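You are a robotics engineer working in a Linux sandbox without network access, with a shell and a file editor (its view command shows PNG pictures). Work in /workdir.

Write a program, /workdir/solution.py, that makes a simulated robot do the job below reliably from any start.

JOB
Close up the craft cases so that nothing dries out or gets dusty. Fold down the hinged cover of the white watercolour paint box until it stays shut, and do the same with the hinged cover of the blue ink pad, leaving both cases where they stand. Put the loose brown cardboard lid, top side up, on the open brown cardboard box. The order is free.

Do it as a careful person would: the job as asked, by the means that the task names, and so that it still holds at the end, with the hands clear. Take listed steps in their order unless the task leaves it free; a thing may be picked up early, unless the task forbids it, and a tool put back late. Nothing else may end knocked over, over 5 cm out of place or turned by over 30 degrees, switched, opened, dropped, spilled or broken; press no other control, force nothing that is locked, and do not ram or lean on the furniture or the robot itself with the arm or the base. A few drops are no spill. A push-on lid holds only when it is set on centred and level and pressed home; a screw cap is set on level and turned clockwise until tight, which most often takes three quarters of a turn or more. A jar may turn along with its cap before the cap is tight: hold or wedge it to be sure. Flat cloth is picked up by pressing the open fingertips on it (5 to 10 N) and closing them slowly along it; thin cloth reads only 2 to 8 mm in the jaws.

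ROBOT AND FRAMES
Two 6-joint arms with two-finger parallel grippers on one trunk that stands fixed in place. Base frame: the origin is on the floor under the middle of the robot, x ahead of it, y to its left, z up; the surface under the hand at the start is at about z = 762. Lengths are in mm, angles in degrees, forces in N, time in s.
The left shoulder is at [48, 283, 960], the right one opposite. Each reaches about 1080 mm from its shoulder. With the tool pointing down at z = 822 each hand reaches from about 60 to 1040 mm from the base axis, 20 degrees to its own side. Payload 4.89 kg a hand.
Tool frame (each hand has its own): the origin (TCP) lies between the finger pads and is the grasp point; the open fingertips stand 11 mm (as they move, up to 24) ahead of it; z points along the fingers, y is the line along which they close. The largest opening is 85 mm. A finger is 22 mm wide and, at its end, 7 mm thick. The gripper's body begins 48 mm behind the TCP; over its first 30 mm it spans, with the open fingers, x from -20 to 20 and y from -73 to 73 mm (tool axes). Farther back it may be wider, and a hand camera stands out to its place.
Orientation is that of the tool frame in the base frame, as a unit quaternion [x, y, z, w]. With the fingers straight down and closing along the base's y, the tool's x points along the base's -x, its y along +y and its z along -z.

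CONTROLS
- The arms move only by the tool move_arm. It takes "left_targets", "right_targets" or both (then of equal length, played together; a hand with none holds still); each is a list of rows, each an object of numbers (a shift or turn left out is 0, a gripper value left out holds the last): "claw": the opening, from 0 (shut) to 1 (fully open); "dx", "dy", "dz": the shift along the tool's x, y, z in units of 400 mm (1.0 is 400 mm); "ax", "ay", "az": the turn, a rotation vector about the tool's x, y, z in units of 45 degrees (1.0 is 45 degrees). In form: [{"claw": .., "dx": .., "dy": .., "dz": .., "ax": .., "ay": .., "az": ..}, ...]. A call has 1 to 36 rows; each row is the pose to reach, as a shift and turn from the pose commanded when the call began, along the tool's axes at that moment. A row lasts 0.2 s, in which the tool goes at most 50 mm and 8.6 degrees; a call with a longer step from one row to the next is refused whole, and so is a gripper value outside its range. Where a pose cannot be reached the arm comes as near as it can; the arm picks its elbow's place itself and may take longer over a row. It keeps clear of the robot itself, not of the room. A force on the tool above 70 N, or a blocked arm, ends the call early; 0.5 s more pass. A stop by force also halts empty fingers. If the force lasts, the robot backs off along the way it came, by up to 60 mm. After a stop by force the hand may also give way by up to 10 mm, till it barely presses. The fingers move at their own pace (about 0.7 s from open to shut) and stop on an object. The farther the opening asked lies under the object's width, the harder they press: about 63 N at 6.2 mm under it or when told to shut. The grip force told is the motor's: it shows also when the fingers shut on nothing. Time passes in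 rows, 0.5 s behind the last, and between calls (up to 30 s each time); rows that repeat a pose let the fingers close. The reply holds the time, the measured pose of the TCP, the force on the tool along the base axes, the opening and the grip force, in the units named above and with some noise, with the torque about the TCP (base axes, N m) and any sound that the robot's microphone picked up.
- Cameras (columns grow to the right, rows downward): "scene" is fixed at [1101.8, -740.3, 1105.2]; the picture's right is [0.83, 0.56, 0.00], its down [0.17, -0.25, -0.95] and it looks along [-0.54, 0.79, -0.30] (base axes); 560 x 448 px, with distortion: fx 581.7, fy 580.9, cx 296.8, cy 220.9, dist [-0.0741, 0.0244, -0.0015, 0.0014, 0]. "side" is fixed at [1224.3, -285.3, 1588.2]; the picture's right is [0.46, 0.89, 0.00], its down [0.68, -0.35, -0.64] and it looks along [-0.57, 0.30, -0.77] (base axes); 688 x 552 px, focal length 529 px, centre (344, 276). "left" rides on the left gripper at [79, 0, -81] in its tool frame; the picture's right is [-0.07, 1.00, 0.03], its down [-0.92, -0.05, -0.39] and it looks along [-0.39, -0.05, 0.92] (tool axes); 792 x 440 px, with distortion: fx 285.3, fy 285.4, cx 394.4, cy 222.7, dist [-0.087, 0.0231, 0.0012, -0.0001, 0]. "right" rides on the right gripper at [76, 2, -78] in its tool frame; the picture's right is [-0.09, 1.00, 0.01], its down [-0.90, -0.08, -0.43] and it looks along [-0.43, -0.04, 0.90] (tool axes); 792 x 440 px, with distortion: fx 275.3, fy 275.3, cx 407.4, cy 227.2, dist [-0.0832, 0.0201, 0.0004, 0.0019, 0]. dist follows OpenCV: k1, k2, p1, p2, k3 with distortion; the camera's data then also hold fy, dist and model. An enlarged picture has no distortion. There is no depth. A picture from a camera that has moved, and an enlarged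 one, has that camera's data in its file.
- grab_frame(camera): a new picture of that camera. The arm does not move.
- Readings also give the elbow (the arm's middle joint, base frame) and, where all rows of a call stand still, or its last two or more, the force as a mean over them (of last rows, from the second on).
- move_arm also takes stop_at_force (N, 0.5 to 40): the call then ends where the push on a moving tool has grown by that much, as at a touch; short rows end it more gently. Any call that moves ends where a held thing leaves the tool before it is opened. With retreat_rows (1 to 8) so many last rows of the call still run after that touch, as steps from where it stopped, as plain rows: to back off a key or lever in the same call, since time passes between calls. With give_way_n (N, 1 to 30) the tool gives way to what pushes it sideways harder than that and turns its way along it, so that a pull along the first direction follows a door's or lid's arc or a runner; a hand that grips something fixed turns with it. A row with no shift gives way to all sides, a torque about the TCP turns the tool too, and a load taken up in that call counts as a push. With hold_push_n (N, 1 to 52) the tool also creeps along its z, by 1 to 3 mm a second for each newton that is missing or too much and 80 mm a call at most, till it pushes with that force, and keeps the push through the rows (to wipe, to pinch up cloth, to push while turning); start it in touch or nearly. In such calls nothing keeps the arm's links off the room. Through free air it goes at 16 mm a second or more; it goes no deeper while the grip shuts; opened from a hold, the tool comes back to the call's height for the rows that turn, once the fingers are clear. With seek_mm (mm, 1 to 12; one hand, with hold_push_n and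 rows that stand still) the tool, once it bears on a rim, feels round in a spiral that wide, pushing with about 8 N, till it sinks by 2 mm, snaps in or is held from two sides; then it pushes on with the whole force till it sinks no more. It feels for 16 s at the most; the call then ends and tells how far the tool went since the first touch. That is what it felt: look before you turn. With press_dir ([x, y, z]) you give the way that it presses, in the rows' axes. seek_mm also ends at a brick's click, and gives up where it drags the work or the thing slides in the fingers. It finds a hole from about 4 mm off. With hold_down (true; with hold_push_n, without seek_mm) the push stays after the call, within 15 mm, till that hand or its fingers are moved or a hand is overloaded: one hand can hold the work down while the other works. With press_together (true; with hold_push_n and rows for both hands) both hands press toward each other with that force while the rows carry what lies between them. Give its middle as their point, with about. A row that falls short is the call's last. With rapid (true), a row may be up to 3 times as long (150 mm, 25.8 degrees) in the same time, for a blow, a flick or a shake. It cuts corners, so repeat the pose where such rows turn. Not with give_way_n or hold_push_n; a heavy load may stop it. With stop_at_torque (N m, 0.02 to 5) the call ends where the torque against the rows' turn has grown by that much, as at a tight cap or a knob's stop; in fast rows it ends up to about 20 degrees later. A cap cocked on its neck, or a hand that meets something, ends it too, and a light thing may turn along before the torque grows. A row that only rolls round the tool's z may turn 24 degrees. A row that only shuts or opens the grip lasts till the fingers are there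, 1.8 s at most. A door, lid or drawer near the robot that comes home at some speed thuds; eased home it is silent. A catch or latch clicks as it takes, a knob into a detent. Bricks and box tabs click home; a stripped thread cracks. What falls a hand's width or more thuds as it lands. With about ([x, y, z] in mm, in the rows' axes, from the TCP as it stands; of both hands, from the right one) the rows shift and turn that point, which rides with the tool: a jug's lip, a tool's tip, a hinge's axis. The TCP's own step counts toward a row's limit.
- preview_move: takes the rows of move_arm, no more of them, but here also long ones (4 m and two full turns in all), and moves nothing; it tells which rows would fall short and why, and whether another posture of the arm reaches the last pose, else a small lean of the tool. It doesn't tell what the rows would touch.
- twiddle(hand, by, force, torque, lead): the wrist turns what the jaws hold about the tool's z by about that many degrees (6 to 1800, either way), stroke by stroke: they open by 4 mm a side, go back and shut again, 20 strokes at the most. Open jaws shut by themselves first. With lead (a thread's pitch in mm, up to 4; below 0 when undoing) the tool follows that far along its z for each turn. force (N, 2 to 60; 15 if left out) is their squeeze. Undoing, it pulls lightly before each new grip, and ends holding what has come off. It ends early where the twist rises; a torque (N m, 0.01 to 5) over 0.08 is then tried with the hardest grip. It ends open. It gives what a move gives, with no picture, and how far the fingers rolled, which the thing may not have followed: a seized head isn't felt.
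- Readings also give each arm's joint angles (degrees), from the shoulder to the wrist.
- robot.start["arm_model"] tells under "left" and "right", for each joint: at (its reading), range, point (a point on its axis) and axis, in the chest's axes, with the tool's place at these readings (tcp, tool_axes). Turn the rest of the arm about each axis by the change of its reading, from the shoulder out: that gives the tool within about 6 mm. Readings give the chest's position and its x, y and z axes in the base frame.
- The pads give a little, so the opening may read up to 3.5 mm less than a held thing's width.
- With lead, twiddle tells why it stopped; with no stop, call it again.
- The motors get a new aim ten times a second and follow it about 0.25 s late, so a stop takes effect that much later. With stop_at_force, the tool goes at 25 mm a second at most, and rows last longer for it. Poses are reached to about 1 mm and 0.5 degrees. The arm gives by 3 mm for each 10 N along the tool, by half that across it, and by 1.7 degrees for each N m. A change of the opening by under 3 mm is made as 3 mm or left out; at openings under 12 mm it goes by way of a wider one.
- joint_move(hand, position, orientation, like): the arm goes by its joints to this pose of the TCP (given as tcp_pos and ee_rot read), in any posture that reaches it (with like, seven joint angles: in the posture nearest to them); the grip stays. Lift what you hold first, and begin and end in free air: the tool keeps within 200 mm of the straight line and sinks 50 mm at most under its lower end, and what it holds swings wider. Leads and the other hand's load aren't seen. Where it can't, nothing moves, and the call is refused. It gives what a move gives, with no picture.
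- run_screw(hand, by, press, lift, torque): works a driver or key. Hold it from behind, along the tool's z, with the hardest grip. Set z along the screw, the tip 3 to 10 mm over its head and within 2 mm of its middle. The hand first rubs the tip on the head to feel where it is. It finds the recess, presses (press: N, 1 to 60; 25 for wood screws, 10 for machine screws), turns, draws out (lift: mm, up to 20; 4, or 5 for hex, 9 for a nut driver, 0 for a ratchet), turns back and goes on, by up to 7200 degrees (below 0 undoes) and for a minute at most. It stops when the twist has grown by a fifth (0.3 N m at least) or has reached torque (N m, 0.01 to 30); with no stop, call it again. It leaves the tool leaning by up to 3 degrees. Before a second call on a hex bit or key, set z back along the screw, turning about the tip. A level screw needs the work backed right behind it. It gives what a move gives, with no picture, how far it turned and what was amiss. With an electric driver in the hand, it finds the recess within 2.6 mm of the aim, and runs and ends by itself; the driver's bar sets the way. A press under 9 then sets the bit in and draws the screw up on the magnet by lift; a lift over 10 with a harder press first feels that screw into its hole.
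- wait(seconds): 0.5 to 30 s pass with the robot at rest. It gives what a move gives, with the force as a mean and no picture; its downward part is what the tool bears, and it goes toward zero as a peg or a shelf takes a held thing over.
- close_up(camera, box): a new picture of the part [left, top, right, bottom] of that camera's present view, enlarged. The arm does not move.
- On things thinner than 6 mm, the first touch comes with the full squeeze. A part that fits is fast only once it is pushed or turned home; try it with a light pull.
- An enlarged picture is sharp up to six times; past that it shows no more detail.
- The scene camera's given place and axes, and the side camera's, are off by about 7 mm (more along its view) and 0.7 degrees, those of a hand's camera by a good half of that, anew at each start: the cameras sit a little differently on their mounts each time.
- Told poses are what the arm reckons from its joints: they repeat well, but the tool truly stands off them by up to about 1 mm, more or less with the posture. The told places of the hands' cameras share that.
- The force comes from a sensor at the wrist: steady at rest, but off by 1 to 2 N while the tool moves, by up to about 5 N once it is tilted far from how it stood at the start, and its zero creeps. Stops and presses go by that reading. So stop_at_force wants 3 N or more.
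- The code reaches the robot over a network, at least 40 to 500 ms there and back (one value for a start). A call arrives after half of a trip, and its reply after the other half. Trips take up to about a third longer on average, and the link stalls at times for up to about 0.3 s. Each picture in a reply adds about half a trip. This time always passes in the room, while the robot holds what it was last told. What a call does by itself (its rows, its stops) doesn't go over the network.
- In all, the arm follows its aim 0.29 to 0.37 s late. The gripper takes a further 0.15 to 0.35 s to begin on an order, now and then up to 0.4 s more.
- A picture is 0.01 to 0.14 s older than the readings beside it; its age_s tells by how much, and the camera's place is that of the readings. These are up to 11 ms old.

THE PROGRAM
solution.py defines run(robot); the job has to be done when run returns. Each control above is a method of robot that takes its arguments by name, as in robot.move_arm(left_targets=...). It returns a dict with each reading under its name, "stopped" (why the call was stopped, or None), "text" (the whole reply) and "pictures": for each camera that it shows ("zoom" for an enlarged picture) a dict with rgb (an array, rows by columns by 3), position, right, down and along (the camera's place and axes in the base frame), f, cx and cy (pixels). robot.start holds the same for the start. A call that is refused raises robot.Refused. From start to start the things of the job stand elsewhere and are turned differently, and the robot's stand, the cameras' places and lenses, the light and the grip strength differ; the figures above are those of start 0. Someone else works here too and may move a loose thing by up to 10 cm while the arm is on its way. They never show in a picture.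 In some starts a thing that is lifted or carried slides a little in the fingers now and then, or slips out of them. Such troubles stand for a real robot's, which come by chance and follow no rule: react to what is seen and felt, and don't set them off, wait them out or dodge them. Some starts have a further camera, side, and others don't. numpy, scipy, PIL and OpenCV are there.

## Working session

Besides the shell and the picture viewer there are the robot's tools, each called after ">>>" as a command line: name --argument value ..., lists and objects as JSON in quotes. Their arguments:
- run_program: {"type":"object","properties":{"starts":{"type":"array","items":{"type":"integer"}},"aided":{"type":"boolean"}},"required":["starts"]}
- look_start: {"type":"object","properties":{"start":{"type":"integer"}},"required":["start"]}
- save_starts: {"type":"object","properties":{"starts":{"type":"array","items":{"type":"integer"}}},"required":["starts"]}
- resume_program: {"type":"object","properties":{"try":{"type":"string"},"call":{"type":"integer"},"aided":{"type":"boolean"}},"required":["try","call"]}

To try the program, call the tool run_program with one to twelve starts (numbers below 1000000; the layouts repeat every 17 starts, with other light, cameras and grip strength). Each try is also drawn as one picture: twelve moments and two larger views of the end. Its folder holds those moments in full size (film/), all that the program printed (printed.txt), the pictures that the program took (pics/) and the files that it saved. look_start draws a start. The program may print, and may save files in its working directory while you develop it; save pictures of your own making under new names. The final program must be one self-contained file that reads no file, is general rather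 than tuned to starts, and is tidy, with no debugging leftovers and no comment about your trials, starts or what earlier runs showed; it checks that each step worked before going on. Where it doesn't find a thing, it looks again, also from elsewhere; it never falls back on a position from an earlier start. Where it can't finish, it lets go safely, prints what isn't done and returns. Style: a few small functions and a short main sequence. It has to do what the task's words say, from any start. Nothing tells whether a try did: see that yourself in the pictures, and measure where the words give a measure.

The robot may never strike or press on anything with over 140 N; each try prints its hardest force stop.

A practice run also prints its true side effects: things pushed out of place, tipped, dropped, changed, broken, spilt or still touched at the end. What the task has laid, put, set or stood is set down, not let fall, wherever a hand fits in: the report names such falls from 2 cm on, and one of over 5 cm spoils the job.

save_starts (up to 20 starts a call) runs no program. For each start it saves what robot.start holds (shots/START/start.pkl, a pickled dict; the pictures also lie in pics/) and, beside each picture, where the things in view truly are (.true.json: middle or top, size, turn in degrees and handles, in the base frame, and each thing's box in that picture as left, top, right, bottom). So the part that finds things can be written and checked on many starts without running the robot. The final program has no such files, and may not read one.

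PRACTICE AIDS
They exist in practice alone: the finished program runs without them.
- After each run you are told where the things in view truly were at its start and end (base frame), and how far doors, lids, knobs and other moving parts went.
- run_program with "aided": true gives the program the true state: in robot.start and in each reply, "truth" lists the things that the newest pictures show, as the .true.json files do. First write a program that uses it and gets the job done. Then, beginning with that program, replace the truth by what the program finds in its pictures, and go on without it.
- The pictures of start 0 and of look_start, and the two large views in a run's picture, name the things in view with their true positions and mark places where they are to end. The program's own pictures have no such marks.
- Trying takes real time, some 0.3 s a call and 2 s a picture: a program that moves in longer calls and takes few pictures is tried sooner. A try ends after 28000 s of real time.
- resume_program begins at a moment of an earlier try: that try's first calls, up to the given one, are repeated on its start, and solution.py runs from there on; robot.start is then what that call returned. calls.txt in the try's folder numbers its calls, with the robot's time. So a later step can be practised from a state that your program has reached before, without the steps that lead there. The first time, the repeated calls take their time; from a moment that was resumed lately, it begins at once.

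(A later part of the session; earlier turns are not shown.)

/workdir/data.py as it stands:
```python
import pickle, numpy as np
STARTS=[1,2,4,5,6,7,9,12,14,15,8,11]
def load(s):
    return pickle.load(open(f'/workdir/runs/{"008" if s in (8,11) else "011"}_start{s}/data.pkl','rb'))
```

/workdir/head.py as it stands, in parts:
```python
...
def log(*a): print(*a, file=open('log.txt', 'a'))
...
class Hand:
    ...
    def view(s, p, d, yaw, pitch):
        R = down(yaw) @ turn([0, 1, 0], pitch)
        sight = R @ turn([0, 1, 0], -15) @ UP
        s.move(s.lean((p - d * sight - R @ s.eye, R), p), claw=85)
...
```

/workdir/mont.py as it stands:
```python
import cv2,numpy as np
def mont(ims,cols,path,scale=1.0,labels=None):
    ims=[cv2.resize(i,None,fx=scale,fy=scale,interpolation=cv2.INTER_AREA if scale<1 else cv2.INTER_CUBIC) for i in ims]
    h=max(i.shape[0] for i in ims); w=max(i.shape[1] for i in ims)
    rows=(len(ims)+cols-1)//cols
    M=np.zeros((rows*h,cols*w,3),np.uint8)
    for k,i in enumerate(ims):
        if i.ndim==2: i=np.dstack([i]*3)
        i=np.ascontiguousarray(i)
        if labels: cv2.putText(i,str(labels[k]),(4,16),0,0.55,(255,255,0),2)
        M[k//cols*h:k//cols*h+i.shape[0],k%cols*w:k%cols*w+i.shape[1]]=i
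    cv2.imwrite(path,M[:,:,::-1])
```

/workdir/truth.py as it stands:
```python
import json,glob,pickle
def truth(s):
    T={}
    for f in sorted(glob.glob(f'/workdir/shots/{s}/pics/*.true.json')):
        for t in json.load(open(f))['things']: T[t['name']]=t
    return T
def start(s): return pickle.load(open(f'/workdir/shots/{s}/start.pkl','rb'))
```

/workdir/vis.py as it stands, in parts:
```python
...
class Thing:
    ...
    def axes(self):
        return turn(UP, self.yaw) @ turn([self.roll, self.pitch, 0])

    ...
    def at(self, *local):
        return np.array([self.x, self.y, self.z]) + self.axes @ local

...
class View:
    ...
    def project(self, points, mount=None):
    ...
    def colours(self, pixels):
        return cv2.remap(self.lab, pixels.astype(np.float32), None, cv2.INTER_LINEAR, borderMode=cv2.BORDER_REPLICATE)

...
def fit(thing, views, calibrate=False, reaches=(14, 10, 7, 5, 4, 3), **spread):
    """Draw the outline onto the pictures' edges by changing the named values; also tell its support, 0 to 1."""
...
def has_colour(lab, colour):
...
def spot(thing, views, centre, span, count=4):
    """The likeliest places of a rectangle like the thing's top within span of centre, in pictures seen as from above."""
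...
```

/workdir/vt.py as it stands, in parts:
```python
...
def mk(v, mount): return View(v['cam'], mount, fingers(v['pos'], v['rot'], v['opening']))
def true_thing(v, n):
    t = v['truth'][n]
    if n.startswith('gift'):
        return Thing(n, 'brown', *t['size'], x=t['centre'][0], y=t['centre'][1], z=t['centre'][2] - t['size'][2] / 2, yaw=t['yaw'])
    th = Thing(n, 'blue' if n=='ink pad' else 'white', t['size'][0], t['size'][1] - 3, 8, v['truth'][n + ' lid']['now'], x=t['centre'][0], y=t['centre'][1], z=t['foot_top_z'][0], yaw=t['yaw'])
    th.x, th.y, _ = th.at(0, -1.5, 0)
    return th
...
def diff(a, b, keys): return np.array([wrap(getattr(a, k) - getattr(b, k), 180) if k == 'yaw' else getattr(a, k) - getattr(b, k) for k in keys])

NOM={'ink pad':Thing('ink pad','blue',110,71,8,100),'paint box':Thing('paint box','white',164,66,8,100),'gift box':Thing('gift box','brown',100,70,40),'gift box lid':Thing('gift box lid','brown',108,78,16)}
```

```bash
cd /workdir && python - <<'EOF'
from data import *
from truth import start
from mont import mont
for s in STARTS:
    T=load(s)['views'][-1]['truth']
    print(s,T['gift box lid']['centre'],{k:v for k,v in T.get('work lamp',{}).items() if k!='name'},T.get('lamp head',{}).get('centre'))
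ims=[];lb=[]
for s in (1,3,8,13,0,4):
    p=start(s)['pictures']; ims.append(p['scene']['rgb']); lb.append(str(s))
mont(ims,3,'v/a.png',1,lb)
EOF
```

```text
1 [716.0, 384.0, 804.0] {'centre': [1035.0, 645.0, 919.0], 'size': [148.0, 190.0, 301.0], 'yaw': -81.0, 'tilt': 0, 'foot_top_z': [768.0, 1070.0]} [1036.0, 647.0, 1070.0]
2 [698.0, 207.0, 777.0] {} [1017.0, 613.0, 1070.0]
4 [782.0, 128.0, 792.0] {'centre': [1036.0, 579.0, 907.0], 'size': [148.0, 190.0, 301.0], 'yaw': -36.0, 'tilt': 0, 'foot_top_z': [756.0, 1057.0]} [1035.0, 580.0, 1057.0]
5 [739.0, 206.0, 803.0] {'centre': [945.0, 600.0, 917.0], 'size': [148.0, 190.0, 301.0], 'yaw': -60.0, 'tilt': 0, 'foot_top_z': [767.0, 1068.0]} None
6 [605.0, 86.0, 802.0] {'centre': [1017.0, 646.0, 917.0], 'size': [148.0, 190.0, 301.0], 'yaw': -41.0, 'tilt': 0, 'foot_top_z': [766.0, 1067.0]} [1016.0, 648.0, 1067.0]
7 [638.0, 80.0, 792.0] {} [941.0, 759.0, 1057.0]
9 [733.0, 421.0, 768.0] {'centre': [1031.0, 482.0, 911.0], 'size': [148.0, 190.0, 301.0], 'yaw': -68.0, 'tilt': 0, 'foot_top_z': [760.0, 1061.0]} [1031.0, 484.0, 1061.0]
12 [616.0, -79.0, 792.0] {} [1055.0, 502.0, 1057.0]
14 [553.0, 236.0, 791.0] {'centre': [924.0, 723.0, 906.0], 'size': [148.0, 190.0, 301.0], 'yaw': -50.0, 'tilt': 0, 'foot_top_z': [755.0, 1056.0]} [923.0, 725.0, 1056.0]
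15 [665.0, 68.0, 805.0] {'centre': [1028.0, 577.0, 920.0], 'size': [148.0, 190.0, 301.0], 'yaw': -33.0, 'tilt': 0, 'foot_top_z': [769.0, 1070.0]} [1027.0, 579.0, 1070.0]
8 [751.0, 428.0, 794.0] {'centre': [985.0, 693.0, 909.0], 'size': [148.0, 190.0, 301.0], 'yaw': -123.0, 'tilt': 0, 'foot_top_z': [758.0, 1059.0]} [987.0, 694.0, 1059.0]
11 [679.0, 197.0, 801.0] {'centre': [1010.0, 645.0, 915.0], 'size': [148.0, 190.0, 301.0], 'yaw': -42.0, 'tilt': 0, 'foot_top_z': [765.0, 1066.0]} [1009.0, 647.0, 1066.0]
```

View /workdir/v/a.png

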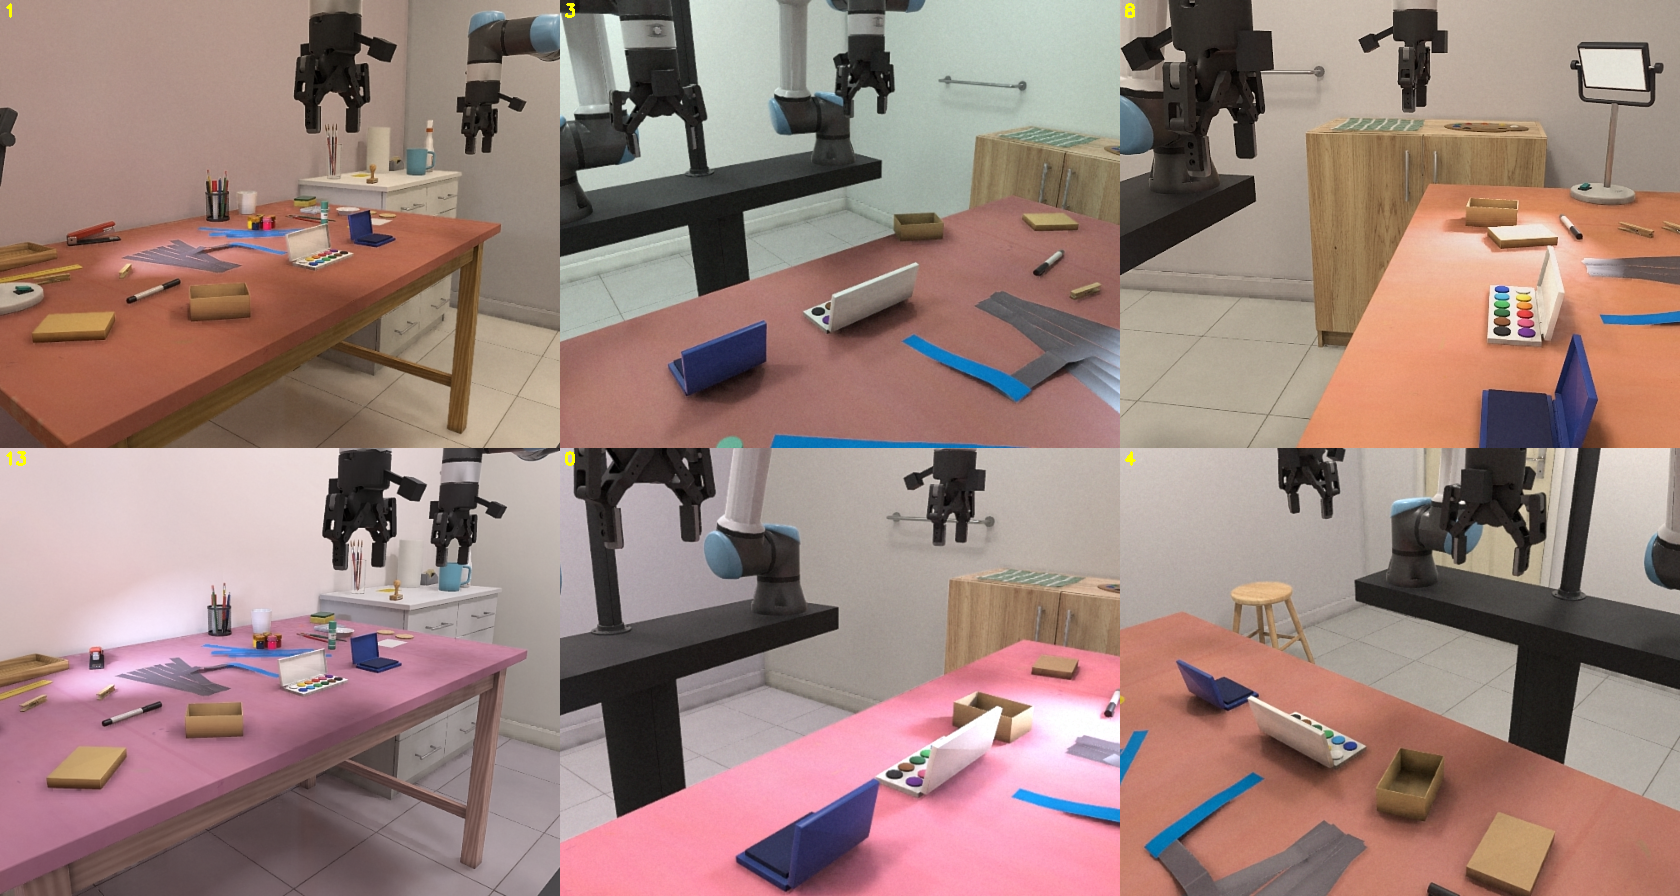

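```bash
cd /workdir && cat > t4.py <<'EOF'
from vt import *
def face(thing, view):
    g=np.stack(np.meshgrid(np.linspace(-0.46,0.46,46)*thing.long,np.linspace(-0.45,0.45,33)*thing.wide,thing.high),-1)[:,:,0]
    return view.colours(view.project(thing.at(0,0,0)+g@thing.axes.T))
def rough(lab):
    L=np.log(lab[...,0]+15)
    return 1000*np.mean(np.abs(L-cv2.GaussianBlur(L,(0,0),3)))
for s in STARTS:
  D=load(s)
  for n in ('gift box','gift box lid'):
    m=np.zeros(6)
    vs=[v for v in D['views'] if v['tag']==n+' cal']
    V=[mk(v,m) for v in vs]
    T=true_thing(vs[0],n)
    g=spot(replace(NOM[n],z=762),V[:1],(T.x+20,T.y-20),50,1)[0][1]
    sp=dict(x=15,y=15,z=15,yaw=8,long=3,wide=2.5,roll=.1,pitch=.1)
    F,q=fit(g,V,True,**sp)
    S=[mk(v,m) for v in D['views'] if v['tag']=='survey' and v['side']=='left']
    print(s,n[-3:],round(q,2),diff(F,T,sp)[:6],m,np.int32([rough(face(F,v)) for v in V+S]),np.int32([100*has_colour(face(F,v),'brown').mean() for v in V]))
EOF
python t4.py
```

```text
1 box 0.87 [ 0.7 -1.   1.3  0.6 -0.6 -0.6] [-2.8 -2.7 -1.6  0.2 -0.3 -0.1] [59 46 79 45 38] [100 100 100]
1 lid 0.89 [ 0.2 -0.1 -0.4  0.5 -0.6 -0.7] [-2.6 -2.2 -0.3  0.3 -0.4 -0.1] [5 5 4 5 4] [100 100 100]
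2 box 0.9 [-0.1  0.4  1.  -0.4  2.1  2.1] [ 0.7 -1.4  0.8 -0.2  0.3  0.1] [64 47 68 55 41] [100 100 100]
2 lid 0.93 [-0.2  0.1 -0.7  0.1  2.   1.6] [ 1.8 -0.8  3.3  0.1  0.1  0. ] [5 4 3 2 3] [100 100 100]
4 box 0.82 [ 0.2  0.8  1.6 -0.8  0.2  0.5] [-1.1 -1.7 -1.7 -0.2  0.2  0.1] [65 45 74 29 28] [100 100 100]
4 lid 0.9 [ 0.1  0.2 -0.  -0.4  0.1  0. ] [-1.2 -1.7 -0.  -0.1  0.3 -0. ] [5 5 3 2 4] [100 100 100]
5 box 0.93 [-0.5 -0.7  1.3  0.3 -0.9 -1. ] [-0.7 -1.6 -3.2 -0.3 -0.  -0. ] [51 55 78 37 32] [100 100 100]
5 lid 0.93 [-0.2 -0.2 -0.6  0.3 -0.8 -0.5] [-0.7 -1.  -2.3 -0.1 -0.  -0. ] [6 5 4 3 3] [100 100 100]
6 box 0.73 [ 1.4 -1.7 -1.4 -0.3  0.3 -2. ] [ 1.1  0.5 -0.5  0.   0.  -0. ] [43 52 68 38 33] [100 100 100]
6 lid 0.82 [ 0.4 -0.5 -0.7  0.1 -0.5 -0.4] [ 0.9  0.7 -0.6  0.   0.   0. ] [4 5 3 2 3] [100 100 100]
7 box 0.82 [ 0.7 -0.9 -0.6  0.1  0.1 -1.6] [-2.5 -1.5 -2.   0.1 -0.2 -0.1] [46 48 66 38 38] [100 100 100]
7 lid 0.89 [-0.3 -1.  -0.2 -0.  -0.7 -0.3] [-2.2 -1.1 -1.2  0.2 -0.3 -0.1] [6 6 5 3 3] [100 100 100]
9 box 0.92 [ 0.9  0.4 -1.1  0.5 -0.8  0.7] [ 3.1  1.8  2.9 -0.1  0.3  0.1] [47 58 76 29 29] [100 100 100]
9 lid 0.94 [-0.8 -0.  -0.3 -0.3  0.7  0.5] [ 2.9  2.   2.3 -0.1  0.3  0.1] [6 6 4 3 4] [100 100 100]
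12 box 0.7 [-1.8  5.1  0.2  0.2 -2.1  9.2] [-5.1 -2.9  4.8  0.2 -0.1 -0. ] [ 98  90 113  67  36] [90 99 88]
12 lid 0.96 [ 0.3  0.1 -0.1 -0.2  0.4  0.3] [-5.6 -2.5  1.6  0.2 -0.1 -0. ] [5 5 3 4 3] [100 100 100]
14 box 0.67 [ 0.3  2.2  3.1 -0.7 -2.1  1.2] [-3.5 -2.4 -2.4 -0.  -0.1  0.1] [68 56 81 48 24] [100 100  99]
14 lid 0.91 [ 0.6  0.1 -0.4  0.  -0.3 -0.4] [-2.4 -2.3 -1.3  0.3 -0.3 -0.2] [ 7  7  5 47  4] [100 100 100]
15 box 0.9 [-0.7  1.4  2.9 -0.2  2.3  1.5] [ 4.  -0.3  0.7 -0.2  0.2  0. ] [52 45 73 38 41] [100 100 100]
15 lid 0.93 [-0.3  1.  -0.3 -0.3  2.4  1.8] [4.  0.3 3.9 0.1 0.2 0.1] [5 5 3 7 4] [100 100 100]
8 box 0.94 [ 0.5  0.8 -1.1 -0.1  2.1  2.7] [ 1.   1.7  1.3 -0.2  0.2  0.1] [49 52 70 45 50] [100  98 100]
8 lid 0.97 [-0.1  0.5  0.   0.2  2.1  1.8] [ 0.6  1.4  3.4 -0.2  0.3  0.1] [1 1 1 3 1] [61 82 68]
11 box 0.86 [ 0.4 -0.1  0.1 -0.4 -0.  -0.1] [-0.6 -1.2 -2.  -0.1 -0.1 -0. ] [52 53 76 43 30] [100  99  99]
11 lid 0.94 [ 0.6 -0.2 -1.3 -0.7 -0.4 -0.1] [-0.7 -0.9 -0.7  0.1 -0.  -0. ] [5 4 3 3 3] [100 100 100]
```

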